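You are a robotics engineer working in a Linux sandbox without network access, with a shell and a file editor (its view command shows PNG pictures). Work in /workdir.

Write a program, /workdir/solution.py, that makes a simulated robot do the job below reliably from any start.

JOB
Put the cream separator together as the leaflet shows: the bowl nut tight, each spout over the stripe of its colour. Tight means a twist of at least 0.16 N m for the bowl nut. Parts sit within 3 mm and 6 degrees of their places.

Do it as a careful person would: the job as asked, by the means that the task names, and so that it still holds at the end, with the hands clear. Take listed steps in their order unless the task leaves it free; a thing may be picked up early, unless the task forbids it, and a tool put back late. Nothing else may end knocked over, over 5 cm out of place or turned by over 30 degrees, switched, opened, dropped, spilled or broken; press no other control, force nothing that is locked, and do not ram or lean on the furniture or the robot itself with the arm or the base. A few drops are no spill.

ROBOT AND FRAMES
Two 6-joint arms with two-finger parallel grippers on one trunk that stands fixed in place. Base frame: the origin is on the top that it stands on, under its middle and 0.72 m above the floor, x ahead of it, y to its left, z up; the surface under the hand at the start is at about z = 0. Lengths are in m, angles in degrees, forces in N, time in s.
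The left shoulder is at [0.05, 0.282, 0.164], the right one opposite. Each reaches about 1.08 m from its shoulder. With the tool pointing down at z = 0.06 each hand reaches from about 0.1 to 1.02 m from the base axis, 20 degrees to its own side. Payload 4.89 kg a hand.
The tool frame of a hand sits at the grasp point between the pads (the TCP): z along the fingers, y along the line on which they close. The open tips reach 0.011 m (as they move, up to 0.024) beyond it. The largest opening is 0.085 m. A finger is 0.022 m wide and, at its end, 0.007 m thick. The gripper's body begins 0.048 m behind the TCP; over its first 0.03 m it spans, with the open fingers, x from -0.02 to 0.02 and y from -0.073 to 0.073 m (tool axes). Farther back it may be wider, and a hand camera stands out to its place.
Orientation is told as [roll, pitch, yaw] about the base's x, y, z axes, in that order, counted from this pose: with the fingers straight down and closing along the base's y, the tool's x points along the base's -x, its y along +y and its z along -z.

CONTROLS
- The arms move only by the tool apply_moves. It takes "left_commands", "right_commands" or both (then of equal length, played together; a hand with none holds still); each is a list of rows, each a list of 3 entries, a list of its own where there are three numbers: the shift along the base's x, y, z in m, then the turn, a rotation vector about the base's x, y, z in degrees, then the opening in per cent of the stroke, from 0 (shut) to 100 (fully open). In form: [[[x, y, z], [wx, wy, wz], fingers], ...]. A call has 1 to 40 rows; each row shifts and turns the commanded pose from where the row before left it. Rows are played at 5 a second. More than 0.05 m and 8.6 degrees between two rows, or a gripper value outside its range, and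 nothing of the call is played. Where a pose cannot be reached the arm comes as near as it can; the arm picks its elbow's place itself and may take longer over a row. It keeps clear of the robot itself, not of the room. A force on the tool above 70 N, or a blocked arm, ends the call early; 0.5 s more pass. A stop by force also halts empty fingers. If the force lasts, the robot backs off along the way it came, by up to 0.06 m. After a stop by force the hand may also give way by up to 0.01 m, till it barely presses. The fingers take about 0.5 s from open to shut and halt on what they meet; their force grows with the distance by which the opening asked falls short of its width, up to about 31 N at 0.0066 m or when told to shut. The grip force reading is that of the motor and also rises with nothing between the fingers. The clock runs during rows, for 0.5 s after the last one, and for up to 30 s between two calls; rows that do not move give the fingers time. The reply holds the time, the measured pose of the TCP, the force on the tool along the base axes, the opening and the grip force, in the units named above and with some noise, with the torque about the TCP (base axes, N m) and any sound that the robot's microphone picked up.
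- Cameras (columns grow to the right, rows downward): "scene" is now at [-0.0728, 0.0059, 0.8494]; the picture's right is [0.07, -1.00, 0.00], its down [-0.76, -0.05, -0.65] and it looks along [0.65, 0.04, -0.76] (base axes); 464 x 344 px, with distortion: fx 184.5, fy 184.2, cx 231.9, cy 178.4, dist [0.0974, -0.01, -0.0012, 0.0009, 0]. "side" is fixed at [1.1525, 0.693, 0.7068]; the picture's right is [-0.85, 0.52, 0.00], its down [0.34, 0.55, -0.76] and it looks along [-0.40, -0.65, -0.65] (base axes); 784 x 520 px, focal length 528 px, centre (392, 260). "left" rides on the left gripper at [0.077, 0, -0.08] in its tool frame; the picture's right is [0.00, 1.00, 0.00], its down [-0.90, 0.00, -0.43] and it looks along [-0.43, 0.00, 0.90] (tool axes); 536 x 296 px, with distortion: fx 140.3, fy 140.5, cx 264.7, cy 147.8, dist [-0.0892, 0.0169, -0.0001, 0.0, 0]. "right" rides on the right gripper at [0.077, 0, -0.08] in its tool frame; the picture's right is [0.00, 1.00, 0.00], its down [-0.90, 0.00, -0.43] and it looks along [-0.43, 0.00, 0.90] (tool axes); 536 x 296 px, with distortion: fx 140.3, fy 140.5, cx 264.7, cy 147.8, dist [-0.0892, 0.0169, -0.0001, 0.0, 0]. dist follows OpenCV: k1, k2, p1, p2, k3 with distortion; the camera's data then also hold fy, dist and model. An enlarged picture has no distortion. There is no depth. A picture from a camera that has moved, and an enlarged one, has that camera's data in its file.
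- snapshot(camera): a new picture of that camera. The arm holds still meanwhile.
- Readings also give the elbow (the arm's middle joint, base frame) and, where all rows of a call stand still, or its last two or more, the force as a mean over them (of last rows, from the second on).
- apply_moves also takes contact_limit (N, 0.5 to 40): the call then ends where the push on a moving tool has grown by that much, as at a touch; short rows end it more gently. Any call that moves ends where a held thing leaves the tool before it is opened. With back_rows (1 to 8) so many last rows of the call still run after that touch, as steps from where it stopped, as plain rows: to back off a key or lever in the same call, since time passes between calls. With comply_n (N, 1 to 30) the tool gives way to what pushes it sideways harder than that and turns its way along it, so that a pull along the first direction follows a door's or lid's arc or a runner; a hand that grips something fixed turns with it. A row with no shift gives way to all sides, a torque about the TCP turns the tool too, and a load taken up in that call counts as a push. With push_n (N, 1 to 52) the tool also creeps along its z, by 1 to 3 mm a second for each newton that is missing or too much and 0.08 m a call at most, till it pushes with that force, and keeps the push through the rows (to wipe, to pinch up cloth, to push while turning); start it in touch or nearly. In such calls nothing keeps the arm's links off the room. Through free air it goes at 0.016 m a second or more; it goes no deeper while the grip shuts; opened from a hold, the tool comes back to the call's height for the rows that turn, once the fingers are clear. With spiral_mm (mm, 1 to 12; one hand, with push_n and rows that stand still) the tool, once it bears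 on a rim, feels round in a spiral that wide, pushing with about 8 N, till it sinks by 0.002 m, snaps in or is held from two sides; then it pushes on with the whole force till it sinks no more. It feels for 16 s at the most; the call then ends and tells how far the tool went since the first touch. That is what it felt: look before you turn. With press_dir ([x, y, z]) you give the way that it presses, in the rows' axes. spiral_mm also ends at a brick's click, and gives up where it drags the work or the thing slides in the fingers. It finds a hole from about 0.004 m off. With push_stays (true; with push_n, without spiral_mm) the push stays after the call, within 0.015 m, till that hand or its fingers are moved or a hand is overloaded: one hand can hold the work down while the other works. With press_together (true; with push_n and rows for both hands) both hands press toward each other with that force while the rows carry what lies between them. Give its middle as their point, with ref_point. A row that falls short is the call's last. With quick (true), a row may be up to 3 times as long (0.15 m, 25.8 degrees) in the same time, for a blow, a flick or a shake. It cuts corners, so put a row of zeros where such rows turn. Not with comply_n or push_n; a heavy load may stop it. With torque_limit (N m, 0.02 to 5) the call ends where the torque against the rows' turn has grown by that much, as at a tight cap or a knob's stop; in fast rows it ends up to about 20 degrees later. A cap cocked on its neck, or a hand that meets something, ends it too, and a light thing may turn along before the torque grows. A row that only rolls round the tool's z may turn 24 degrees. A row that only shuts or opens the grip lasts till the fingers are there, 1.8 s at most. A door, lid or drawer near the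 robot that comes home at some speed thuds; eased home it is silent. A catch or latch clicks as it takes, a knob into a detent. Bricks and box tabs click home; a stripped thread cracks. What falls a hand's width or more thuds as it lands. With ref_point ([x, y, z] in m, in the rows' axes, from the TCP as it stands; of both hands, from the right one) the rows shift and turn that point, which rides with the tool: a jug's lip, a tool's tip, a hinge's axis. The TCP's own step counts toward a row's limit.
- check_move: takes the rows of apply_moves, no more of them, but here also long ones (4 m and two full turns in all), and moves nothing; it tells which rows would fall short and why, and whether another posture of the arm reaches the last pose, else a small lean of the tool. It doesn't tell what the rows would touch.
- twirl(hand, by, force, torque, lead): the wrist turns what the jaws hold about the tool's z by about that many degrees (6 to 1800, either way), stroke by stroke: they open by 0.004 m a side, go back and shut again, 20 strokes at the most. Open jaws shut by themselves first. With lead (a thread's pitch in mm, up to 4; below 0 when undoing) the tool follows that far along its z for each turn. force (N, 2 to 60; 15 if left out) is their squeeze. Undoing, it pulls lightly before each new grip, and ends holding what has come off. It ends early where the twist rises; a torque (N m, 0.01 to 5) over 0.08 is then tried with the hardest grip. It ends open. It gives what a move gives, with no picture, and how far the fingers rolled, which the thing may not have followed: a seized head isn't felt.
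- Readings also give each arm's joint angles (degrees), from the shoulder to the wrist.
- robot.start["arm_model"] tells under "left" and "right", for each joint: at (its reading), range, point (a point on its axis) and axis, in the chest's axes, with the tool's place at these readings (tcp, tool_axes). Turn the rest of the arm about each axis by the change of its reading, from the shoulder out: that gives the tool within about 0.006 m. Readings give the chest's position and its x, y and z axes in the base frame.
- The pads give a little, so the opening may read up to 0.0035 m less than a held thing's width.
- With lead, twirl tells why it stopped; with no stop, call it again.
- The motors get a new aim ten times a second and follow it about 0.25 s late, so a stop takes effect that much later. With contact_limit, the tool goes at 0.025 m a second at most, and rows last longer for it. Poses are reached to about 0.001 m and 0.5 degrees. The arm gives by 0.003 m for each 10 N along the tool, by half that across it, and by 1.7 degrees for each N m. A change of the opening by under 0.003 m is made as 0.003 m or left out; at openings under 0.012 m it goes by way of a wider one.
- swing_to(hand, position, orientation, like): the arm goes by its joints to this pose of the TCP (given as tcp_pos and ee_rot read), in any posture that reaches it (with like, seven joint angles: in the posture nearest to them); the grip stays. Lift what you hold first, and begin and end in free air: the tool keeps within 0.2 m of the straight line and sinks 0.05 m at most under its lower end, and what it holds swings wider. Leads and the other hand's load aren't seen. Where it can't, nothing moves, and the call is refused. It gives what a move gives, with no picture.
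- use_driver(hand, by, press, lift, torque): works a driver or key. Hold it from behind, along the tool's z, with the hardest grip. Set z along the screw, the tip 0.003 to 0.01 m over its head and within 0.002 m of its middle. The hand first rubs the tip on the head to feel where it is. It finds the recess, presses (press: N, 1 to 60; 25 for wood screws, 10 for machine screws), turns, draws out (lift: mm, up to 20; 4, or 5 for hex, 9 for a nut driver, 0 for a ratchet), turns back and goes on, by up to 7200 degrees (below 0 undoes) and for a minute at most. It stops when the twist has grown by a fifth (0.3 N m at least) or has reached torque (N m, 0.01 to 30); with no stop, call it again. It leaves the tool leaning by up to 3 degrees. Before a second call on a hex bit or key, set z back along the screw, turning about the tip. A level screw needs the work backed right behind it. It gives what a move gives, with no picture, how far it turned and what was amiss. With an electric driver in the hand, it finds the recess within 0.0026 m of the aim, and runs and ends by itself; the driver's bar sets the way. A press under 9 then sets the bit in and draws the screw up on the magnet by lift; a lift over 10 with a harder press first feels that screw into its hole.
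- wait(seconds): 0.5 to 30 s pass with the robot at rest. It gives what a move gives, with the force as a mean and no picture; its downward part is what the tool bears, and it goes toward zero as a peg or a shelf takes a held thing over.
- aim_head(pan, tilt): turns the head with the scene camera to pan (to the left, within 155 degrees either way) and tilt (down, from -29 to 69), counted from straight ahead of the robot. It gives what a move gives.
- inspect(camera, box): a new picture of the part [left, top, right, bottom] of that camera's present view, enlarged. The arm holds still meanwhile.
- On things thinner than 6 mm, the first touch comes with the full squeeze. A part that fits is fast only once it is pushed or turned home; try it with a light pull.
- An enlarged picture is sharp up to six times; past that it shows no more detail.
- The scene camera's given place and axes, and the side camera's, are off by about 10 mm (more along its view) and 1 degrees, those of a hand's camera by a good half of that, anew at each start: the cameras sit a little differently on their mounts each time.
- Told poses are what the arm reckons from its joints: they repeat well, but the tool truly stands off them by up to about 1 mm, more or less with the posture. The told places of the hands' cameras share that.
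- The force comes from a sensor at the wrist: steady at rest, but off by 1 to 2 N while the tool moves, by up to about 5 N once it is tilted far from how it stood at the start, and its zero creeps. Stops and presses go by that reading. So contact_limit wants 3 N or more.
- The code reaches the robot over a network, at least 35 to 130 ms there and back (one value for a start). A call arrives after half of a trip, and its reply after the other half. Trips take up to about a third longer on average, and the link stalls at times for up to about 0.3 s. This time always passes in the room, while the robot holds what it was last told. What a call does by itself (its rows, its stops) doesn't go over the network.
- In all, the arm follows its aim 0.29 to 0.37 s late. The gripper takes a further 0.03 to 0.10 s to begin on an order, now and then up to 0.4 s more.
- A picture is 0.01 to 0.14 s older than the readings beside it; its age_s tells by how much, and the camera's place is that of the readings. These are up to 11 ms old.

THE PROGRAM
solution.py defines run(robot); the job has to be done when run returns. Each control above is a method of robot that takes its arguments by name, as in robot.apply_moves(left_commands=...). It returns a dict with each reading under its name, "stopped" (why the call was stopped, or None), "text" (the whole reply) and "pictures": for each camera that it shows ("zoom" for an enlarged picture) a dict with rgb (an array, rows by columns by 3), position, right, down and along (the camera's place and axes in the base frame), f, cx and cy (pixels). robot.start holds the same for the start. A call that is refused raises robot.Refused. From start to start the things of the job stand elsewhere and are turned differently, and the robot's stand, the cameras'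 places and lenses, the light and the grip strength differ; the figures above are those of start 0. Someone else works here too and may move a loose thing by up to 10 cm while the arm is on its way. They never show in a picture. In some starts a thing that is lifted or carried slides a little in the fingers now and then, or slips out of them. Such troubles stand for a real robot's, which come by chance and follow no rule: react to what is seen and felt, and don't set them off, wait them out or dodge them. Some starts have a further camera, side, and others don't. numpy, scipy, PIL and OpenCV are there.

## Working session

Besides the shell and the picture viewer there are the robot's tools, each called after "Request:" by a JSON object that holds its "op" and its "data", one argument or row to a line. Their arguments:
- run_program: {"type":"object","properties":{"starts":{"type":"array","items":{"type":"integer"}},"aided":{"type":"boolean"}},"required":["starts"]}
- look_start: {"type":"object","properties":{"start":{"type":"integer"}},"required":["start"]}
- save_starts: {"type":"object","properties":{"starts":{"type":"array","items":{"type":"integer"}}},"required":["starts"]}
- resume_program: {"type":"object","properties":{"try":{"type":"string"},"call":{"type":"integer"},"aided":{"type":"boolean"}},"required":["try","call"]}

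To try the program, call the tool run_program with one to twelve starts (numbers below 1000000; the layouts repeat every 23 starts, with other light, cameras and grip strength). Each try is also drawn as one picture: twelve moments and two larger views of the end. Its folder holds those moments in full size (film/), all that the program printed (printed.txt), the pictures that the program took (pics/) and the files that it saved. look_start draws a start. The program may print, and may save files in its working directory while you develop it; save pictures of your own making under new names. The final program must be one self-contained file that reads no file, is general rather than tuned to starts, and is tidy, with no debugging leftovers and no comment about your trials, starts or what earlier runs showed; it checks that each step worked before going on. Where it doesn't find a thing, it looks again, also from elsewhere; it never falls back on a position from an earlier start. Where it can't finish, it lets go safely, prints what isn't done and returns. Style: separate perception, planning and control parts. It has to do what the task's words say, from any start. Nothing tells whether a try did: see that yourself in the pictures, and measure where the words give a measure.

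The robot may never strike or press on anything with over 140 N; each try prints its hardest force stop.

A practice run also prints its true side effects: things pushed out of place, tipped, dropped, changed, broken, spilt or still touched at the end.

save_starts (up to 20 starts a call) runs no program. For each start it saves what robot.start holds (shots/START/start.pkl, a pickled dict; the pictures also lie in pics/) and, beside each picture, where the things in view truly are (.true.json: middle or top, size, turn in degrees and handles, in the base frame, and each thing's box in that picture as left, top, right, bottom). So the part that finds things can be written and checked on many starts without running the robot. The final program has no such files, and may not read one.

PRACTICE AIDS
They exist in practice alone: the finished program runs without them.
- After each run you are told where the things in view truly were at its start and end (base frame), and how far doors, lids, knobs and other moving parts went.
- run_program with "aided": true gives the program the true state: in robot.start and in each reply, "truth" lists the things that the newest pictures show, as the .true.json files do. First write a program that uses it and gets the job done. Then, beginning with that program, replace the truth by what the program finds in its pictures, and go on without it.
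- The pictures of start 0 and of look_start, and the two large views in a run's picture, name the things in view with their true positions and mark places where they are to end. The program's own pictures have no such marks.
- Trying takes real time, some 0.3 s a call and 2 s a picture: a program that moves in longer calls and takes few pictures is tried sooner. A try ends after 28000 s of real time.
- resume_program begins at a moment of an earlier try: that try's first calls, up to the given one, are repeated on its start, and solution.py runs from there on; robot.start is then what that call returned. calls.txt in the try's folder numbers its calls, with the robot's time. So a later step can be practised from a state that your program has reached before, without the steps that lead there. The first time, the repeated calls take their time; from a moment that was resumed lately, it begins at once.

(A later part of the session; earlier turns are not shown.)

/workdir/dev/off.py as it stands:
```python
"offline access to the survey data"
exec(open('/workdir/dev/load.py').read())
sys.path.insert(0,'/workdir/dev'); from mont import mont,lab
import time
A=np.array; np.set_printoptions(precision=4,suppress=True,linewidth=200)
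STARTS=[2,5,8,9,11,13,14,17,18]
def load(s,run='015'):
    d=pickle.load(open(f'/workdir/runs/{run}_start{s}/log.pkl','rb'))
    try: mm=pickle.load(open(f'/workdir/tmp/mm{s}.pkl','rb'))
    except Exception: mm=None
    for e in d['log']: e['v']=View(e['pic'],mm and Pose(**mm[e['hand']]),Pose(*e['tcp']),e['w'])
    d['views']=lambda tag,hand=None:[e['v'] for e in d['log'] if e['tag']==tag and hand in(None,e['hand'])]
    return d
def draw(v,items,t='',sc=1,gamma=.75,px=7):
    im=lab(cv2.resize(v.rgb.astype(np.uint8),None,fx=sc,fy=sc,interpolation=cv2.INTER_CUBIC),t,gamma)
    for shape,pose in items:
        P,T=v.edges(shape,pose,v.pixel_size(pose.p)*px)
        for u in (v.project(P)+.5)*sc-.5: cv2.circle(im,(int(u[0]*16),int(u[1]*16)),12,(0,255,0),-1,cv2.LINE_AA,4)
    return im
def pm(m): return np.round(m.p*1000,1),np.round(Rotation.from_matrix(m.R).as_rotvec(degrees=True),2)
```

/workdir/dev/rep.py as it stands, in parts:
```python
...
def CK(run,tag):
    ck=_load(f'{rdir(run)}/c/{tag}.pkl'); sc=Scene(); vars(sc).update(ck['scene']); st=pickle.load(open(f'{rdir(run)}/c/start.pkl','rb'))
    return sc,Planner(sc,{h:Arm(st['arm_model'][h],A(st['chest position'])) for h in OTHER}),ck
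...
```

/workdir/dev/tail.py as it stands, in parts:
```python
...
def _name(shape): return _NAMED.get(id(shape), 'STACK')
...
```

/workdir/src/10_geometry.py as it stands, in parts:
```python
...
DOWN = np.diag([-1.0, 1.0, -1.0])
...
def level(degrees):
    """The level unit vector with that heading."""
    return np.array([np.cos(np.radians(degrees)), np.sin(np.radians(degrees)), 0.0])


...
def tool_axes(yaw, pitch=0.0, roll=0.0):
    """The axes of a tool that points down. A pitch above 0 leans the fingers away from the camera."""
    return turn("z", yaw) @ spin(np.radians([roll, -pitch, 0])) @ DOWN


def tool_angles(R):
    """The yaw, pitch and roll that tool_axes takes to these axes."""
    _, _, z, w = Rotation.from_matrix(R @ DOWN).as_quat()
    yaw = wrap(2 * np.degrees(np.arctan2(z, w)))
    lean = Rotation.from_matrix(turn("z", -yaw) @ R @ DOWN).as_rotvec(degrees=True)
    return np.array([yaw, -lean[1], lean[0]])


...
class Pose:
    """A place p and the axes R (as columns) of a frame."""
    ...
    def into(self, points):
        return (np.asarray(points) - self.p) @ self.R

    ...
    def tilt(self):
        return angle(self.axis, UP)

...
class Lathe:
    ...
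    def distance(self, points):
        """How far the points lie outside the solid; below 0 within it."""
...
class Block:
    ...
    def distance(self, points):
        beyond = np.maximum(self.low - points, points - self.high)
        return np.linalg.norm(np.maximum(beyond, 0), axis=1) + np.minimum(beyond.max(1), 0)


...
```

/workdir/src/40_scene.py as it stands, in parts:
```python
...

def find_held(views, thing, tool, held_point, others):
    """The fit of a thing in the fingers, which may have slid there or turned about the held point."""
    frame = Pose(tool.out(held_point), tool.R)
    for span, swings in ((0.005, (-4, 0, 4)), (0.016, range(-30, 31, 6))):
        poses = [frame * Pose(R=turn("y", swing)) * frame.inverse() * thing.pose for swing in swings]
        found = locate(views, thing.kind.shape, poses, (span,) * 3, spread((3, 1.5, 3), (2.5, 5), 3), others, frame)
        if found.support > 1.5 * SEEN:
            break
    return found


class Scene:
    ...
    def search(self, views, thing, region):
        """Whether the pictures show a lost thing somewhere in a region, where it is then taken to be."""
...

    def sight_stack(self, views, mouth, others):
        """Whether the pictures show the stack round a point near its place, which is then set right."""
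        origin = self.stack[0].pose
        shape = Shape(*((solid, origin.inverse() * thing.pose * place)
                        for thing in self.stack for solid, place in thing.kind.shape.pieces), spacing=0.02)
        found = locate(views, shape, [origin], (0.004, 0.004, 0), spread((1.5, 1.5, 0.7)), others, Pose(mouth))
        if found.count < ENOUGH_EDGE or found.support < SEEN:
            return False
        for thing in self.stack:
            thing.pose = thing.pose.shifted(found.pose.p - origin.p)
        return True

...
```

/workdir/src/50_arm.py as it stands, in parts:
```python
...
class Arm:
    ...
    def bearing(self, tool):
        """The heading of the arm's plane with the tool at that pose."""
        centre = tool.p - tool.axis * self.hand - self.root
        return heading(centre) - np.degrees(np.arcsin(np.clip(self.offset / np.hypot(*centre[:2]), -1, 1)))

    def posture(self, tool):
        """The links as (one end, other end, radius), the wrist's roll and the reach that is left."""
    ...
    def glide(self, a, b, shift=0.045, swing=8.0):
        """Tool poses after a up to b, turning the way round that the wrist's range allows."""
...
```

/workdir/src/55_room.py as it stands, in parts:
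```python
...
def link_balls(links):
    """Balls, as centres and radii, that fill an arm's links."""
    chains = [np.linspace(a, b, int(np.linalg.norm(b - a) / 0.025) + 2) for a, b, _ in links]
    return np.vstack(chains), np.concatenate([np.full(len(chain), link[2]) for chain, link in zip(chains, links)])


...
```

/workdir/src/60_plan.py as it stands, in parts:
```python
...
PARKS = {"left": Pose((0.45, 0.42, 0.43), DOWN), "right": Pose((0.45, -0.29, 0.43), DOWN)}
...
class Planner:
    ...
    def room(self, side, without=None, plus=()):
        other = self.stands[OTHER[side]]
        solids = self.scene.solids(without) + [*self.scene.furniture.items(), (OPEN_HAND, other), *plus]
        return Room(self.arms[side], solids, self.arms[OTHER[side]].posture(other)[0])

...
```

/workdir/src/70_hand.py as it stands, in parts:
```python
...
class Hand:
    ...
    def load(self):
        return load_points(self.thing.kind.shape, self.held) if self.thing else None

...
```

Request:
{"op": "run_program", "data": {
  "starts": [0,2,9],
  "aided": true
}}

```text
start 0: the program ran to its end; ended at 1056 s after 579 calls; force stops 0; side effects: none; picture: runs/018_start0/film.png
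truly, at the start (base frame, m): bowl foot middle [0.664, -0.132, 0.058], turned -93.0 degrees; brass distributor middle [0.822, -0.125, 0.039], turned -15.0 degrees; cone disc middle [0.921, -0.386, 0.03], turned 90.0 degrees; cone disc middle [0.921, -0.296, 0.03], turned 90.0 degrees; rubber ring middle [0.656, -0.386, 0.025], turned 90.0 degrees; cone disc middle [0.921, -0.206, 0.03], turned 90.0 degrees; cone disc middle [0.836, -0.386, 0.03], turned 90.0 degrees; cone disc middle [0.836, -0.296, 0.03], turned 90.0 degrees; bowl hood middle [0.656, -0.271, 0.042], turned 90.0 degrees; cone disc middle [0.836, -0.206, 0.03], turned 90.0 degrees; cone disc middle [0.751, -0.386, 0.03], turned 90.0 degrees; cone disc middle [0.751, -0.296, 0.03], turned 90.0 degrees; milk tank middle [0.681, 0.34, 0.05], turned 68.0 degrees; green top cone middle [0.751, -0.206, 0.036], turned 90.0 degrees; blue milk spout middle [0.76, 0.139, 0.053], turned 0.0 degrees; tap stopper middle [0.571, 0.088, 0.015], turned 72.0 degrees
truly, at the end (base frame, m): bowl foot middle [0.721, -0.011, 0.134], turned -100.0 degrees; brass distributor middle [0.721, -0.01, 0.135], turned -22.0 degrees; cone disc middle [0.722, -0.01, 0.138], turned 84.0 degrees; cone disc middle [0.721, -0.01, 0.129], turned 84.0 degrees; rubber ring middle [0.721, -0.01, 0.104], turned 94.0 degrees; cone disc middle [0.721, -0.01, 0.119], turned 82.0 degrees; cone disc middle [0.721, -0.01, 0.135], turned 84.0 degrees; cone disc middle [0.721, -0.01, 0.125], turned 84.0 degrees; bowl hood middle [0.722, -0.011, 0.139], turned 86.0 degrees; cone disc middle [0.722, -0.01, 0.116], turned 83.0 degrees; cone disc middle [0.721, -0.01, 0.132], turned 84.0 degrees; cone disc middle [0.722, -0.01, 0.122], turned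 83.0 degrees; milk tank middle [0.722, -0.011, 0.266], turned 68.0 degrees; green top cone middle [0.721, -0.01, 0.147], turned 77.0 degrees; blue milk spout middle [0.723, -0.045, 0.123], turned -88.0 degrees; tap stopper middle [0.722, -0.012, 0.278], turned 57.0 degrees
fitting the rubber ring: it has slid too far in the fingers
fitting the distributor: it slipped out of the fingers
LEANT 453 ['the left upper arm leant on something, up to 12 N']
The separator is together.
dev: 579 calls, 1056 s, cpu 170

start 2: the program ran to its end; ended at 896 s after 520 calls; force stops 0; side effects: none; picture: runs/018_start2/film.png
truly, at the start (base frame, m): bowl foot middle [0.651, -0.261, 0.058], turned 90.0 degrees; brass distributor middle [0.906, -0.226, 0.039], turned 90.0 degrees; cone disc middle [0.921, -0.486, 0.03], turned 90.0 degrees; cone disc middle [0.921, -0.396, 0.03], turned 90.0 degrees; rubber ring middle [0.656, -0.486, 0.025], turned 90.0 degrees; cone disc middle [0.921, -0.306, 0.03], turned 90.0 degrees; cone disc middle [0.836, -0.486, 0.03], turned 90.0 degrees; cone disc middle [0.836, -0.396, 0.03], turned 90.0 degrees; bowl hood middle [0.656, -0.371, 0.042], turned 90.0 degrees; cone disc middle [0.836, -0.306, 0.03], turned 90.0 degrees; cone disc middle [0.751, -0.486, 0.03], turned 90.0 degrees; cone disc middle [0.751, -0.396, 0.03], turned 90.0 degrees; milk tank middle [0.721, 0.234, 0.05], turned 90.0 degrees; green top cone middle [0.751, -0.306, 0.036], turned 90.0 degrees; blue milk spout middle [0.76, 0.039, 0.053], turned 0.0 degrees; tap stopper middle [0.589, 0.157, 0.017], turned 112.0 degrees
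truly, at the end (base frame, m): bowl foot middle [0.721, -0.11, 0.134], turned 88.0 degrees; brass distributor middle [0.72, -0.11, 0.135], turned 88.0 degrees; cone disc middle [0.721, -0.109, 0.138], turned 88.0 degrees; cone disc middle [0.721, -0.109, 0.129], turned 88.0 degrees; rubber ring middle [0.721, -0.11, 0.104], turned 116.0 degrees; cone disc middle [0.721, -0.109, 0.119], turned 88.0 degrees; cone disc middle [0.721, -0.109, 0.135], turned 91.0 degrees; cone disc middle [0.721, -0.109, 0.125], turned 88.0 degrees; bowl hood middle [0.722, -0.11, 0.139], turned 91.0 degrees; cone disc middle [0.72, -0.109, 0.116], turned 88.0 degrees; cone disc middle [0.721, -0.109, 0.132], turned 102.0 degrees; cone disc middle [0.721, -0.11, 0.122], turned 88.0 degrees; milk tank middle [0.722, -0.111, 0.266], turned 89.0 degrees; green top cone middle [0.721, -0.11, 0.147], turned 88.0 degrees; blue milk spout middle [0.721, -0.145, 0.123], turned -91.0 degrees; tap stopper middle [0.721, -0.111, 0.278], turned 115.0 degrees
The separator is together.
dev: 520 calls, 896 s, cpu 155

start 9: the program ran to its end; ended at 1159 s after 629 calls; force stops 0; side effects: none; picture: runs/018_start9/film.png
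truly, at the start (base frame, m): bowl foot middle [0.701, -0.361, 0.058], turned 90.0 degrees; brass distributor middle [0.955, -0.309, 0.039], turned -99.0 degrees; cone disc middle [0.971, -0.585, 0.03], turned 90.0 degrees; cone disc middle [0.971, -0.495, 0.03], turned 90.0 degrees; rubber ring middle [0.706, -0.586, 0.025], turned 90.0 degrees; cone disc middle [0.971, -0.405, 0.03], turned 90.0 degrees; cone disc middle [0.886, -0.585, 0.03], turned 90.0 degrees; cone disc middle [0.886, -0.495, 0.03], turned 90.0 degrees; bowl hood middle [0.706, -0.471, 0.042], turned 90.0 degrees; cone disc middle [0.886, -0.405, 0.03], turned 90.0 degrees; cone disc middle [0.801, -0.586, 0.03], turned 90.0 degrees; cone disc middle [0.801, -0.496, 0.03], turned 90.0 degrees; milk tank middle [0.712, 0.203, 0.05], turned -78.0 degrees; green top cone middle [0.801, -0.406, 0.036], turned 90.0 degrees; blue milk spout middle [0.787, -0.027, 0.053], turned 14.0 degrees; tap stopper middle [0.662, -0.15, 0.019], turned -171.0 degrees
truly, at the end (base frame, m): bowl foot middle [0.77, -0.211, 0.134], turned 87.0 degrees; brass distributor middle [0.77, -0.211, 0.135], turned -102.0 degrees; cone disc middle [0.77, -0.211, 0.138], turned 87.0 degrees; cone disc middle [0.769, -0.211, 0.129], turned 83.0 degrees; rubber ring middle [0.77, -0.21, 0.104], turned 79.0 degrees; cone disc middle [0.77, -0.211, 0.119], turned 87.0 degrees; cone disc middle [0.77, -0.211, 0.135], turned 87.0 degrees; cone disc middle [0.77, -0.211, 0.125], turned 87.0 degrees; bowl hood middle [0.771, -0.21, 0.139], turned 91.0 degrees; cone disc middle [0.77, -0.21, 0.116], turned 86.0 degrees; cone disc middle [0.769, -0.211, 0.132], turned 86.0 degrees; cone disc middle [0.77, -0.211, 0.122],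 turned 87.0 degrees; milk tank middle [0.771, -0.211, 0.266], turned -78.0 degrees; green top cone middle [0.769, -0.211, 0.147], turned 87.0 degrees; blue milk spout middle [0.77, -0.245, 0.123], turned -90.0 degrees; tap stopper middle [0.772, -0.21, 0.278], turned 124.0 degrees
fitting the rubber ring: it has slid too far in the fingers
fitting the rubber ring: it has slid too far in the fingers
fitting the rubber ring: it has slid too far in the fingers
fitting the rubber ring: it has slid too far in the fingers
fitting the rubber ring: it has slid too far in the fingers
LEANT 282 ['the right upper arm leant on something, up to 23 N']
LEANT 283 ['the right upper arm leant on something, up to 23 N']
LEANT 284 ['the right upper arm leant on something, up to 18 N']
The separator is together.
dev: 629 calls, 1159 s, cpu 178
```

```bash
cd /workdir
grep -v "^ *[0-9]* *[0-9.]*   L" runs/018_start0/dev.txt | awk '$1>=449 && $1<=456' | cut -c1-220; echo; grep -v "^ *[0-9]* *[0-9.]*   L" runs/018_start9/dev.txt | awk '$1>=276 && $1<=286' | cut -c1-220; grep take_stock runs/018_start*/dev.txt | cut -c1-250; grep -B6 -A12 "slipped" runs/018_start0/dev.txt | cut -c1-220
```

```text
 449  807.0     r 3 (720.7,-10.7,237.7) [110.    0.4   0. ] w45.2 F[0.2, -0.5, -0.2] Mz-0.04 
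 450  810.8     r 15 (450.7,-289.7,429.7) [0.1 0.1 0.2] w45.2 F[0.1, -0.1, -0.7] Mz-0.03 
 451  812.0     l 1 (713.7,-6.6,125.8) [-24.1  75.    0.2] w85.3 F[-1.9, 0.4, 0.6] Mz0.14 
 452  813.7     l 5 (713.2,-6.6,199.2) [-24.1  75.    0.2] w85.3 F[-1.8, 0.0, 0.7] Mz0.19 
 452  813.7 ==== 14 fitting the blue spout
 452  813.7 fitting yellow spout left [ 60. -20.  -0.]>[ 60. -20.  -0.] from (901.5,294.2,9.2) drop 0.000 c0.0,0.0 [0.5s]
 452  813.7 fitting float chamber left [ 75. -20.  -0.]>[ 60. -20.   0.] from (907.7,164.1,9.4) drop 0.000 c0.0,0.0 [0.5s]
 452  813.7 fitting float left [-45.  20.  -0.]>[-45.  20.  -0.] from (907.8,46.3,9.5) drop 0.000 c0.0,0.0 [0.4s]
 452  813.7 fitting milk tank left [-15.  -0.  -0.]>[-15.  -0.   0.] from (681.0,339.7,8.6) drop 0.000 c0.0,0.0 [0.4s]
 452  813.7 fitting stopper NONE [1.5s]
 452  813.7 fitting stopper NONE [2.2s]
 452  813.7 fitting stopper NONE [1.7s]
 452  813.7 fitting stopper right [-90. -39.   0.]>[-45.  45.   0.] from (691.1,-119.1,14.7) drop 0.000 c0.3,0.0 [1.2s]
 452  813.7 relay stopper right [-21. -15.  -0.]>[-90. -19.   0.] from (531.6,102.3,8.6) drop 0.000 c0.0,0.0 [7.3s]
 453  829.0     l 14 (451.8,420.4,430.4) [-0.   0.2 -0.4] w85.3 F[-0.9, 0.0, -0.5] Mz0.0  the left upper arm leant on something, up to 12 N
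 454  830.2     r 1 (450.8,-289.5,429.5) [-0.3 -0.   0.1] w40.3 F[-0.1, -0.3, 0.0] Mz-0.02 
 455  833.3     r 12 (598.0,77.3,152.2) [-20.2 -15.4   0. ] w40.3 F[0.6, -0.6, -0.2] Mz-0.01 

 276  533.4 ==== 7 fitting the cone disc
 276  533.4 fitting cone disc right [ 0. 10. -0.]>[ 0. 10.  0.] from (972.2,-493.8,21.6) drop 0.008 c0.0,0.5 [2.1s]
 277  539.1     r 13 (968.5,-493.6,140.7) [ 0.1 10.1  0. ] w69.6 F[0.6, 1.3, 0.1] Mz-0.04 
 280  544.0     r 19c (968.0,-494.2,66.3) [0.1 9.7 0.1] w69.6 F[-0.1, 0.5, -0.3] Mz-0.02 
 282  546.3     r 7c (968.1,-493.7,38.6) [ 0.1 10.3 -0.1] w69.6 F[0.6, 1.4, -0.1] Mz-0.02  the right upper arm leant on something, up to 23 N
 283  547.4     r 1 (967.1,-493.8,38.4) [-0.3 10.4 -0.1] w58.0 F[0.4, 1.2, 0.2] Mz-0.02  the right upper arm leant on something, up to 23 N
 284  549.5     r 7 (967.3,-493.5,138.4) [-0.4 10.3 -0.1] w58.0 F[0.3, 1.0, -0.6] Mz-0.03  the right upper arm leant on something, up to 18 N
 285  553.2     r 13 (765.7,-209.0,200.6) [ 0.4  9.9 -0. ] w58.0 F[0.2, 0.6, -0.5] Mz-0.01 
runs/018_start0/dev.txt:  50   87.0 take_stock stripes [np.int64(270), np.int64(90)] missing [] furniture (-518.2,-172.5,-14.7) (-170.8,-251.6,-12.2) stopper (569.9,87.9,15.5)80 [51.3s]
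runs/018_start2/dev.txt:  50   84.2 take_stock stripes [np.int64(270), np.int64(91)] missing [] furniture (-514.7,-169.3,-8.9) (-192.7,-168.9,-12.0) stopper (588.2,156.4,17.6)83 [51.8s]
runs/018_start9/dev.txt:  50   89.0 take_stock stripes [np.int64(271), np.int64(91)] missing [] furniture (-517.8,-182.5,-18.3) (-183.4,-155.3,-12.1) stopper (662.6,-149.8,14.7)78 [53.7s]
 115  235.8   L40 confirm NUT s0.70 n30 d(0.7,0.5,-0.5) a0.0 tilt0.0
 116  240.5     r 17c (822.0,-124.3,99.1) [15.  -0.3  0.3] w45.2 F[0.0, -0.1, 0.2] Mz-0.01 
 117  240.5   L41 confirm DISTRIBUTOR s0.80 n393 d(-0.4,0.0,0.3) a0.0 tilt0.0 | true(0.1,-0.2,0.8) tilt 0
 118  243.2     r 9c (822.1,-125.5,59.4) [15.   0.1 -0.3] w45.2 F[-0.2, -0.3, 0.8] Mz-0.01 
 119  244.3     r 1 (822.0,-125.4,59.7) [15.   0.1 -0.2] w22.1 F[-0.8, 0.1, 0.4] Mz-0.01 
 120  245.8     r 7 (822.1,-125.5,141.8) [15.   0.2 -0.3] w10.4 F[-0.6, -0.1, -0.1] Mz-0.03 STOP stopped in row 5 (right hand): the held thing left the tool; the commanded pose is now the measured one
 120  245.8 !!!! it slipped out of the fingers
 121  247.3     r 4 (822.2,-125.5,189.6) [15.   0.2 -0.3] w10.4 F[0.1, -0.6, -0.1] Mz-0.03 
 122  248.7     r 1 (822.2,-125.6,189.5) [15.   0.1 -0.3] w85.3 F[0.3, -0.6, 0.0] Mz-0.03 
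 123  249.8     r 2 (821.5,-125.8,209.9) [11.8  0.2  0.2] w85.3 F[0.1, -0.4, -0.5] Mz-0.03 
 125  253.9     r 16 (822.8,-125.6,210.0) [131.5  -0.    0. ] w85.3 F[-0.3, -0.1, -0.4] Mz-0.02 
 126  253.9 search L42 distributor True (822.4,-125.9,10.3) tilt 0 | true(-0.4,-0.1,-0.3) tilt 0 [0.7s]
 126  253.9 fitting distributor right [15.  0.  0.]>[15. -0.  0.] from (822.4,-125.9,10.3) drop 0.000 c0.0,0.0 [0.4s]
 127  256.2     r 1 (822.8,-125.6,210.1) [131.4  -0.    0. ] w45.2 F[-0.4, 0.1, -0.2] Mz-0.02 
 128  260.1     r 16 (823.1,-125.7,165.0) [15.2 -0.1 -0.2] w45.2 F[-0.4, -0.1, 0.3] Mz0.0 
 129  260.1   L43 confirm DISTRIBUTOR s0.77 n402 d(-0.4,-0.2,-1.5) a0.0 tilt0.0 | true(-0.0,0.1,1.1) tilt 0
 130  260.1   L44 confirm DISC s0.85 n110 d(-0.2,-0.2,-1.8) a0.0 tilt0.0 | true(-0.6,-0.8,0.2) tilt 0
 130  260.1   L45 confirm DISC s0.76 n117 d(-1.4,-1.1,-1.0) a0.0 tilt0.0 | true(-0.8,0.6,2.1) tilt 0
 130  260.1   L46 confirm TOP_CONE s0.84 n155 d(-1.6,-0.8,-0.6) a0.0 tilt0.0 | true(-0.4,-0.0,2.2) tilt 0
```

View /workdir/runs/018_start0/film.png

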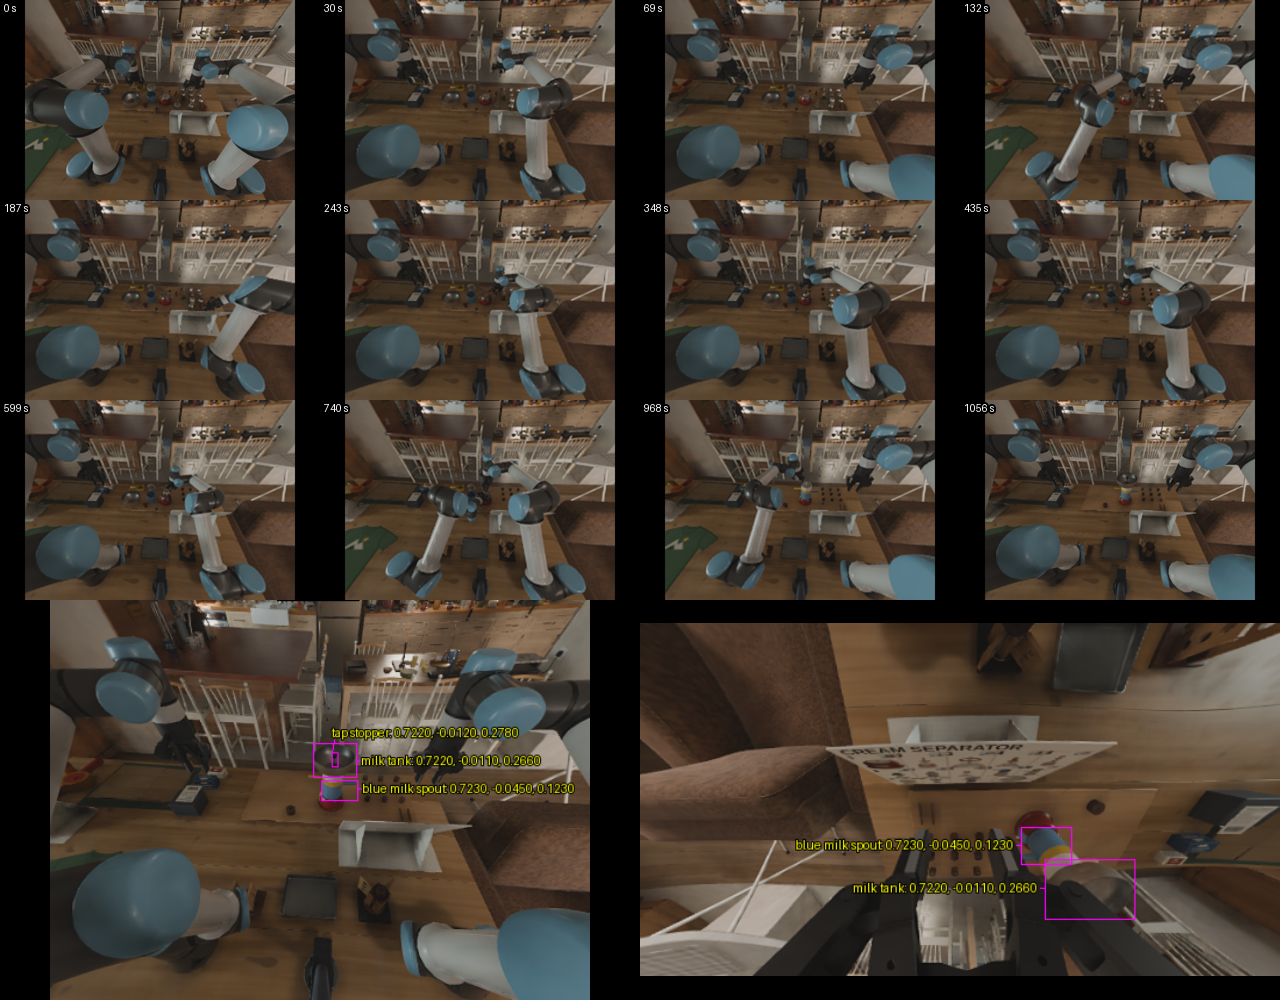

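```bash
cd /workdir && cat > dev/sum.py <<'E'
"per-step digest of dev.txt: sum.py RUN [steps regex]"
import sys,re,glob
for d in sorted(glob.glob(f'/workdir/runs/{sys.argv[1]}')):
    print('##',d.split('/')[-1]); L=open(d+'/dev.txt').read().split('\n'); idx=[i for i,l in enumerate(L) if '====' in l]+[len(L)]
    for a,b in zip(idx,idx[1:]):
        S=[l for l in L[a:b] if l]; name=S[0].split('====')[1].replace('fitting the ','').strip()
        if len(sys.argv)>2 and not re.search(sys.argv[2],name): continue
        o=[f"{name[:14]:14s} {float(S[-1].split()[1])-float(S[0].split()[1]):3.0f}s"]
        f=[l for l in S if ' fitting ' in l and '====' not in l and 'NONE' not in l]
        if f: m=re.search(r'(left|right) \[(.*?)\]>\[(.*?)\].*drop (\S+)',f[-1]); o.append(f"{m[1][0]} {'/'.join(x.rstrip('.') for x in m[2].split()[:2])}>{m[3].split()[0].rstrip('.')}")
        for l in S:
            m=re.search(r'L(\d+) (find_held|take_seat|sight_stack) \S+ s(\S+) n(\d+) d(\S+) a(\S+) tilt(\S+)( yaw\S+)?( \| true(\S+) tilt (\S+))?',l)
            if m:
                if m[2]=='sight_stack': o.append(f"S{m[3][1:]}{m[5]}")
                elif m[2]=='find_held': o.append(f"H{m[3][1:]}{m[5]}a{m[6]}")
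                else: o.append(f"=L{m[1]} {m[3][1:]}{m[5]}t{m[7]}{m[8] or ''}"+(f" T{m[10]}t{m[11]}" if m[9] else ''))
            elif '!!!!' in l: o.append('!'+l.split('!!!!')[1][:25])
            elif 'leant' in l: o.append('LEANT')
            elif 'twist' in l: o.append(l.split()[3])
            elif re.search(r'\dc .*STOP',l): o.append('^')
            elif ' relay ' in l: o.append('RELAY')
        print(' '.join(o))
E
python3 dev/sum.py 018_start2; python3 dev/sum.py '018_start[09]' 'ring|spout|tank|stopper|chamber|14t'
```

```text
## 018_start2
0 bowl foot     55s r 15/0>15 H.72(-0.2,-0.5,0.8)a0.3 H.69(0.3,0.3,-0.4)a0.1 S.64(-0.1,0.4,0.4) ^ =L10 .62(-0.5,-0.1,-0.1)t0.3 T(0.8,-0.0,-0.4)t0
1 rubber ring   41s r 75/-48>105 H.79(-1.4,0.7,0.2)a0.5 H.76(0.4,0.0,-0.0)a0.5 S.55(-0.8,-1.4,-1.3) H.75(-0.4,0.1,-0.1)a0.9 S.54(0.0,-0.0,-0.4) =L22 .92(-0.8,0.3,2.0)t1.0 T(1.5,1.0,0.2)t0 =L23 .44(0.4,-0.1,3.5)t1.7 T(0.4,1.4,-1.3)t0 =L24 .50(0.6,0.9,0.8)t1.2 T(0.2,0.4,1.4)t0
2 distributor   29s r 15/10>15 H.77(0.1,-0.2,0.4)a0.4 H.77(-0.0,0.2,0.1)a0.0 S.62(0.4,1.0,1.0) ^ =L37 .68(1.1,0.2,1.1)t0.5 T(0.5,0.2,-0.4)t0
3 cone disc     31s r 0/-0>0 H.73(-0.0,-0.3,-0.1)a0.3 H.73(-0.2,-0.1,0.1)a0.0 S.59(0.5,0.4,0.2) =L50 .77(-0.2,0.2,0.2)t0.1 T(0.0,0.7,-0.3)t0
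4 cone disc     29s r -15/10>-15 H.76(0.2,-0.1,-0.5)a0.2 H.75(0.1,-0.2,-0.0)a0.0 S.60(-0.1,0.0,-0.0) =L61 .84(0.7,0.0,0.0)t0.2 T(0.2,-0.1,-0.2)t0
5 cone disc     32s r 0/-0>0 H.72(0.1,-0.1,-0.4)a1.2 H.72(0.1,0.1,-0.0)a0.1 S.59(0.1,0.1,0.3) =L74 .81(0.8,-0.6,-0.4)t0.1 T(0.0,0.4,0.7)t0
6 cone disc     31s r -30/10>-30 H.73(0.3,-0.2,-0.5)a0.8 H.72(-0.3,-0.2,0.5)a0.1 S.57(-0.0,0.0,0.3) =L87 .74(0.1,-0.3,-0.3)t0.2 T(0.7,0.1,0.2)t0
7 cone disc     30s r -45/30>-45 H.82(0.0,-0.4,0.2)a1.4 H.82(0.2,-0.0,-0.1)a0.1 S.54(-0.3,-0.1,0.0) =L96 .83(0.3,-0.5,-0.6)t0.3 T(-0.2,0.3,0.3)t0
8 cone disc     32s r -75/30>-60 H.83(0.6,-0.9,0.1)a1.5 H.81(-0.1,-0.1,-0.1)a0.1 S.56(0.1,-0.1,-0.2) =L106 .81(-0.8,0.5,-0.5)t0.4 T(-0.2,0.4,0.4)t0
9 cone disc     30s r -60/30>-60 H.80(0.3,-0.7,-0.6)a1.0 H.79(0.1,0.2,-0.5)a0.1 S.57(-1.1,1.3,-0.0) =L113 .86(0.1,-0.2,-0.6)t0.5 T(0.0,0.8,0.3)t0
10 cone disc    32s r -45/30>-45 H.81(-0.1,0.0,0.2)a2.1 H.82(-0.3,0.0,0.2)a0.1 S.57(-0.2,-0.0,-0.3) =L119 .87(0.2,-0.6,-0.5)t0.4 T(0.1,0.2,0.4)t0
11 green top c  26s r 0/0>0 H.75(-0.1,0.1,0.1)a0.3 H.76(-0.2,-0.1,0.2)a0.0 S.38(-0.5,-0.1,1.0) ^ =L127 .74(0.1,0.6,-0.5)t0.5 T(0.6,0.1,0.5)t0
12 bowl hood    37s r 0/0>0 H.77(-0.1,-0.6,-1.0)a0.1 H.80(-0.4,0.4,-0.3)a0.2 S.45(-0.9,0.2,-0.5) ^ H.80(4.9,0.2,0.8)a4.8 H.78(-0.0,-0.3,0.0)a0.0 S.40(1.4,-1.1,-0.5) ^ =L136 .76(1.5,-0.3,-0.0)t0.2 T(-0.1,-0.1,-0.1)t0
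13 bowl nut     24s r 15/0>15 H.80(0.2,0.3,-0.5)a0.5 H.79(0.2,-0.0,0.3)a0.0 S.68(1.2,-0.3,-0.1) ^ =L142 .80(0.3,-0.8,-1.7)t0.1
14t tightening 157s 0.030 0.030 0.033 0.030 0.033 0.027 0.033 0.020 0.107 0.147 0.213 0.203 0.373
14 blue spout   43s r 60/-10>-30 H.64(-0.6,0.1,1.2)a0.7 H.72(0.1,0.8,-0.1)a0.4 S.59(1.3,0.3,0.3) ^ =L151 .74(-0.5,0.3,-1.0)t0.6 yaw-89.9 T(-0.8,0.2,1.2)t0
15 yellow spou  34s l -15/20>-14 H.42(-0.3,-1.5,3.3)a1.1 H.44(0.0,0.5,-0.4)a0.3 S.48(-1.9,-0.6,-0.8) H.42(0.2,0.4,-0.1)a0.1 S.48(0.1,0.1,0.2) ^ =L161 .50(0.9,0.4,-0.5)t0.1 yaw90.0
16 float chamb  30s l 75/-20>60 H.48(-1.1,-1.0,1.6)a1.2 H.55(1.0,-0.5,-0.5)a0.7 S.60(0.4,0.2,1.2) H.55(-0.2,-0.1,-0.0)a0.2 S.65(-0.3,0.1,0.7) ^ =L170 .57(0.5,-0.4,-1.9)t0.4
17 float        30s l -45/28>-45 H.40(0.6,-0.8,-1.6)a0.3 H.79(-0.5,-0.0,-0.2)a0.3 S.33(0.2,0.4,-1.2) ^ =L176 .71(0.1,-0.7,-1.7)t0.2
18 milk tank    27s l -30/10>-30 S.57(0.6,-0.6,-0.8) H.52(0.0,-0.3,0.4)a0.0 H.49(0.1,0.2,-0.3)a0.1 ^ =L184 .58(0.2,-0.2,-0.1)t0.2 T(0.5,0.3,0.6)t0
19 stopper      32s l 22/-38>15 H.65(-0.8,-0.3,0.4)a0.8 H.62(0.8,0.1,0.2)a0.2 S.50(0.3,-0.2,-0.2) ^ =L191 .47(-0.3,0.3,0.2)t0.2 T(-0.5,0.1,1.1)t0
## 018_start0
1 rubber ring   82s r -90/-48>-75 H.87(0.3,-1.8,2.9)a3.2 ! it has slid too far in t H.82(0.1,0.6,-0.1)a0.4 H.86(-0.1,-0.2,0.0)a0.4 ^ H.87(0.5,-2.3,1.1)a1.8 H.80(0.4,-0.1,0.1)a0.9 S.59(0.5,1.5,-1.1) H.81(-0.7,0.0,0.3)a0.6 S.57(-0.7,-0.0,-0.3) =L32 .88(-0.1,-0.3,4.6)t2.8 T(-0.0,-0.0,-2.5)t0 =L33 .74(0.0,-0.5,0.6)t0.5 T(-0.1,0.2,1.4)t0
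14t tightening 170s -0.020 -0.020 -0.017 -0.020 -0.020 -0.020 -0.027 -0.027 0.030 0.063 -0.027 0.123 0.123 0.227
14 blue spout   89s l 30/-10>-60 RELAY LEANT H.61(0.0,0.3,0.7)a0.6 H.49(0.3,-0.4,0.2)a0.4 ^ H.73(-3.2,4.7,0.7)a3.5 H.78(-0.0,-0.2,-0.0)a0.1 S.57(0.2,0.1,0.5) ^ =L174 .77(0.6,0.4,-0.8)t0.4 yaw-89.6 T(0.7,-0.8,1.0)t0
15 yellow spou  29s l 60/-20>60 H.66(-0.4,-1.0,1.3)a1.9 H.67(0.3,-0.1,-0.5)a0.3 S.59(0.2,-0.5,-1.6) ^ =L181 .61(0.0,-0.2,0.4)t0.2 yaw89.3
16 float chamb  27s l 75/-20>60 H.82(0.1,-2.1,1.8)a2.5 H.80(0.1,0.2,-0.2)a0.1 S.77(0.1,-0.2,0.7) ^ =L188 .81(0.0,-0.8,-0.3)t0.3
18 milk tank    29s l -15/-0>-15 S.64(-0.2,0.3,-0.1) H.63(0.6,-0.4,0.0)a0.6 H.72(0.1,0.1,-0.0)a0.2 ^ =L201 .77(-0.0,0.5,0.1)t0.3 T(-0.5,0.2,1.1)t0
19 stopper      37s r -90/-39>-45 H.83(1.0,-2.1,-1.5)a2.9 H.84(0.0,0.0,0.2)a0.2 S.64(-0.4,0.2,0.8) ^ =L207 .71(0.4,-1.3,-0.3)t0.2 T(0.2,-0.2,1.2)t0
## 018_start9
1 rubber ring  232s r -90/-48>-90 H.79(-0.5,-0.8,2.5)a3.4 H.75(-0.2,-0.0,0.0)a0.8 S.51(0.5,0.6,-0.4) ! it has slid too far in t H.76(0.3,-0.1,0.3)a0.7 H.70(-0.0,0.2,-0.0)a0.2 ^ H.79(-0.5,-0.7,1.7)a3.3 H.75(-0.1,0.2,0.6)a0.9 S.52(-0.0,0.3,-0.2) ! it has slid too far in t H.75(0.2,0.3,-0.4)a0.8 H.71(-0.1,-0.5,0.5)a0.7 ^ H.80(-0.6,-0.9,2.6)a3.6 ! it has slid too far in t H.78(0.1,0.0,-0.1)a0.3 H.73(-0.1,-0.0,-0.2)a0.3 ^ H.78(-0.6,-1.5,1.1)a2.7 H.77(-0.1,-0.0,-0.1)a0.6 S.53(-0.0,-0.4,0.0) ! it has slid too far in t H.76(-0.0,0.3,0.1)a0.6 H.70(0.1,-0.2,0.5)a0.5 ^ H.78(-0.6,-1.5,1.4)a1.9 H.76(-0.3,-0.2,-0.2)a0.8 S.54(-0.1,0.1,0.1) ! it has slid too far in t H.77(0.3,0.2,-0.2)a0.7 H.71(-0.4,-0.0,-0.0)a0.4 ^ H.77(-1.1,-0.8,1.3)a1.7 H.80(0.1,-0.5,0.5)a1.3 S.52(0.0,0.1,0.4) =L72 .88(0.3,0.2,0.9)t2.0 T(-0.4,-1.6,0.0)t0
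14t tightening 158s -0.010 0.000 0.000 -0.003 0.000 0.000 -0.003 -0.017 0.070 0.087 0.200 0.220
14 blue spout  110s r 61/-10>-44 RELAY H.63(1.1,1.1,0.3)a0.2 H.66(0.4,-0.6,0.1)a0.4 ^ RELAY H.51(0.7,0.6,-1.6)a0.7 H.56(-0.0,0.1,0.2)a0.3 ^ H.68(0.3,2.0,0.5)a0.5 H.73(-0.1,-0.1,-0.5)a0.2 S.62(1.4,0.4,-1.2) ^ =L203 .76(-0.9,-0.4,0.8)t0.2 yaw-89.1 T(-0.6,-1.8,0.9)t0
15 yellow spou  33s r 150/-20>61 H.61(-1.6,-0.2,2.2)a1.3 H.65(-0.1,-0.1,-0.3)a0.5 S.59(-1.4,-0.5,-0.4) ^ =L211 .63(-0.1,-0.1,0.7)t0.2 yaw90.8
16 float chamb  28s r 45/20>45 H.75(-0.8,2.0,-0.6)a0.2 H.75(0.2,-0.1,0.0)a0.0 S.76(0.9,0.1,1.2) ^ =L217 .70(0.6,-0.2,0.0)t0.0
18 milk tank    29s r 15/10>15 S.60(-0.2,0.0,0.4) H.54(0.6,0.9,-0.0)a0.4 H.62(-0.3,-0.1,-0.5)a0.1 ^ =L229 .75(0.1,0.2,0.1)t0.2 T(1.0,-1.6,0.9)t0
19 stopper      35s r 102/-37>75 H.80(-0.8,0.6,-2.1)a0.2 H.80(0.1,-0.1,0.4)a0.2 S.59(0.4,-0.0,0.4) ^ =L236 .63(1.0,-0.1,0.1)t0.5 T(0.8,-0.6,1.0)t0
```

```bash
cd /workdir && cat >> dev/rep.py <<'E'
def blame(room,tool,near=.03):
    links,roll,spare=room.arm.posture(tool); o=[]
    for k,l in enumerate(links):
        c,r=link_balls([l])
        for sh,p in room.solids:
            d=(sh.distance(p.into(c))-r).min()
            if d<near: o.append(f'{k}:{_name(sh)}:{d*1000:.0f}')
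    e=links[0][1]-links[0][0]
    return f'bearing {room.arm.bearing(tool):.1f} elev {np.degrees(np.arctan2(e[2],e@level(room.arm.bearing(tool)))):.1f} spare {spare:.3f}',o
E
cat > tmp/t5.py <<'E'
exec(open('/workdir/dev/rep.py').read())
sc,pl,ck=CK('018_start9',7); print([( _name(k),np.round(p.p,3),np.round(tool_angles(p.R@DOWN),1)) for k,p in sc.furniture.items()][:2])
for z in (.066,.05,.0386): print(blame(pl.room('right'),Pose((.968,-.4937,z),tool_axes(0,10.3))))
sc,pl,ck=CK('018_start0',14); room=pl.room('left')
for t in room.arm.glide(Pose((.7132,-.0066,.1992),tool_axes(-24,75)),PARKS['left']): print(blame(room,t),np.round(room.arm.posture(t)[0][0][1],2))
E
python3 tmp/t5.py; grep -h -i "leaflet\|rack\|paddle\|butter" runs/018_start9/printed.txt | head -3; python3 - <<'E'
import json,glob
for f in glob.glob('/workdir/shots/0/pics/*.true.json')[:4]: print(f,[t['name'] for t in json.load(open(f))][:3] if isinstance(json.load(open(f)),list) else list(json.load(open(f))))
E
```

```text
[('DASHER_BLADES', array([ 0.252, -0.392, -0.008]), array([ 0., -0.,  0.])), ('LEAFLET_ROOM', array([ 0.586, -0.365, -0.002]), array([-4.2, 29.2, -0.2]))]
('bearing -13.8 elev 28.2 spare 0.048', ['0:LEAFLET_ROOM:23'])
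('bearing -13.8 elev 27.5 spare 0.051', ['0:LEAFLET_ROOM:19'])
('bearing -13.8 elev 26.9 spare 0.052', ['0:LEAFLET_ROOM:15', '1:LEAFLET_ROOM:27'])
('bearing -21.2 elev 56.9 spare 0.344', []) [0.23 0.21 0.52]
('bearing -19.3 elev 65.1 spare 0.372', []) [0.18 0.23 0.55]
('bearing -17.2 elev 73.1 spare 0.391', []) [0.14 0.25 0.57]
('bearing -14.7 elev 80.8 spare 0.401', []) [0.09 0.27 0.58]
('bearing -11.9 elev 87.8 spare 0.403', []) [0.05 0.28 0.59]
('bearing -8.8 elev 93.9 spare 0.398', []) [0.01 0.29 0.59]
('bearing -5.4 elev 98.9 spare 0.385', []) [-0.02  0.29  0.58]
('bearing -1.7 elev 102.6 spare 0.368', []) [-0.04  0.28  0.58]
('bearing 2.3 elev 105.2 spare 0.346', []) [-0.05  0.28  0.57]
('bearing 6.6 elev 106.6 spare 0.322', []) [-0.04  0.27  0.57]
('bearing 11.0 elev 107.1 spare 0.296', []) [-0.04  0.26  0.57]
('bearing 15.5 elev 106.6 spare 0.270', []) [-0.02  0.25  0.57]
('bearing 20.1 elev 105.5 spare 0.243', []) [0.   0.25 0.57]
/workdir/shots/0/pics/000_side.true.json ['time_s', 'things']
/workdir/shots/0/pics/000_scene.true.json ['time_s', 'things']
/workdir/shots/0/pics/000_right.true.json ['time_s', 'things']
/workdir/shots/0/pics/000_left.true.json ['time_s', 'things']
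```

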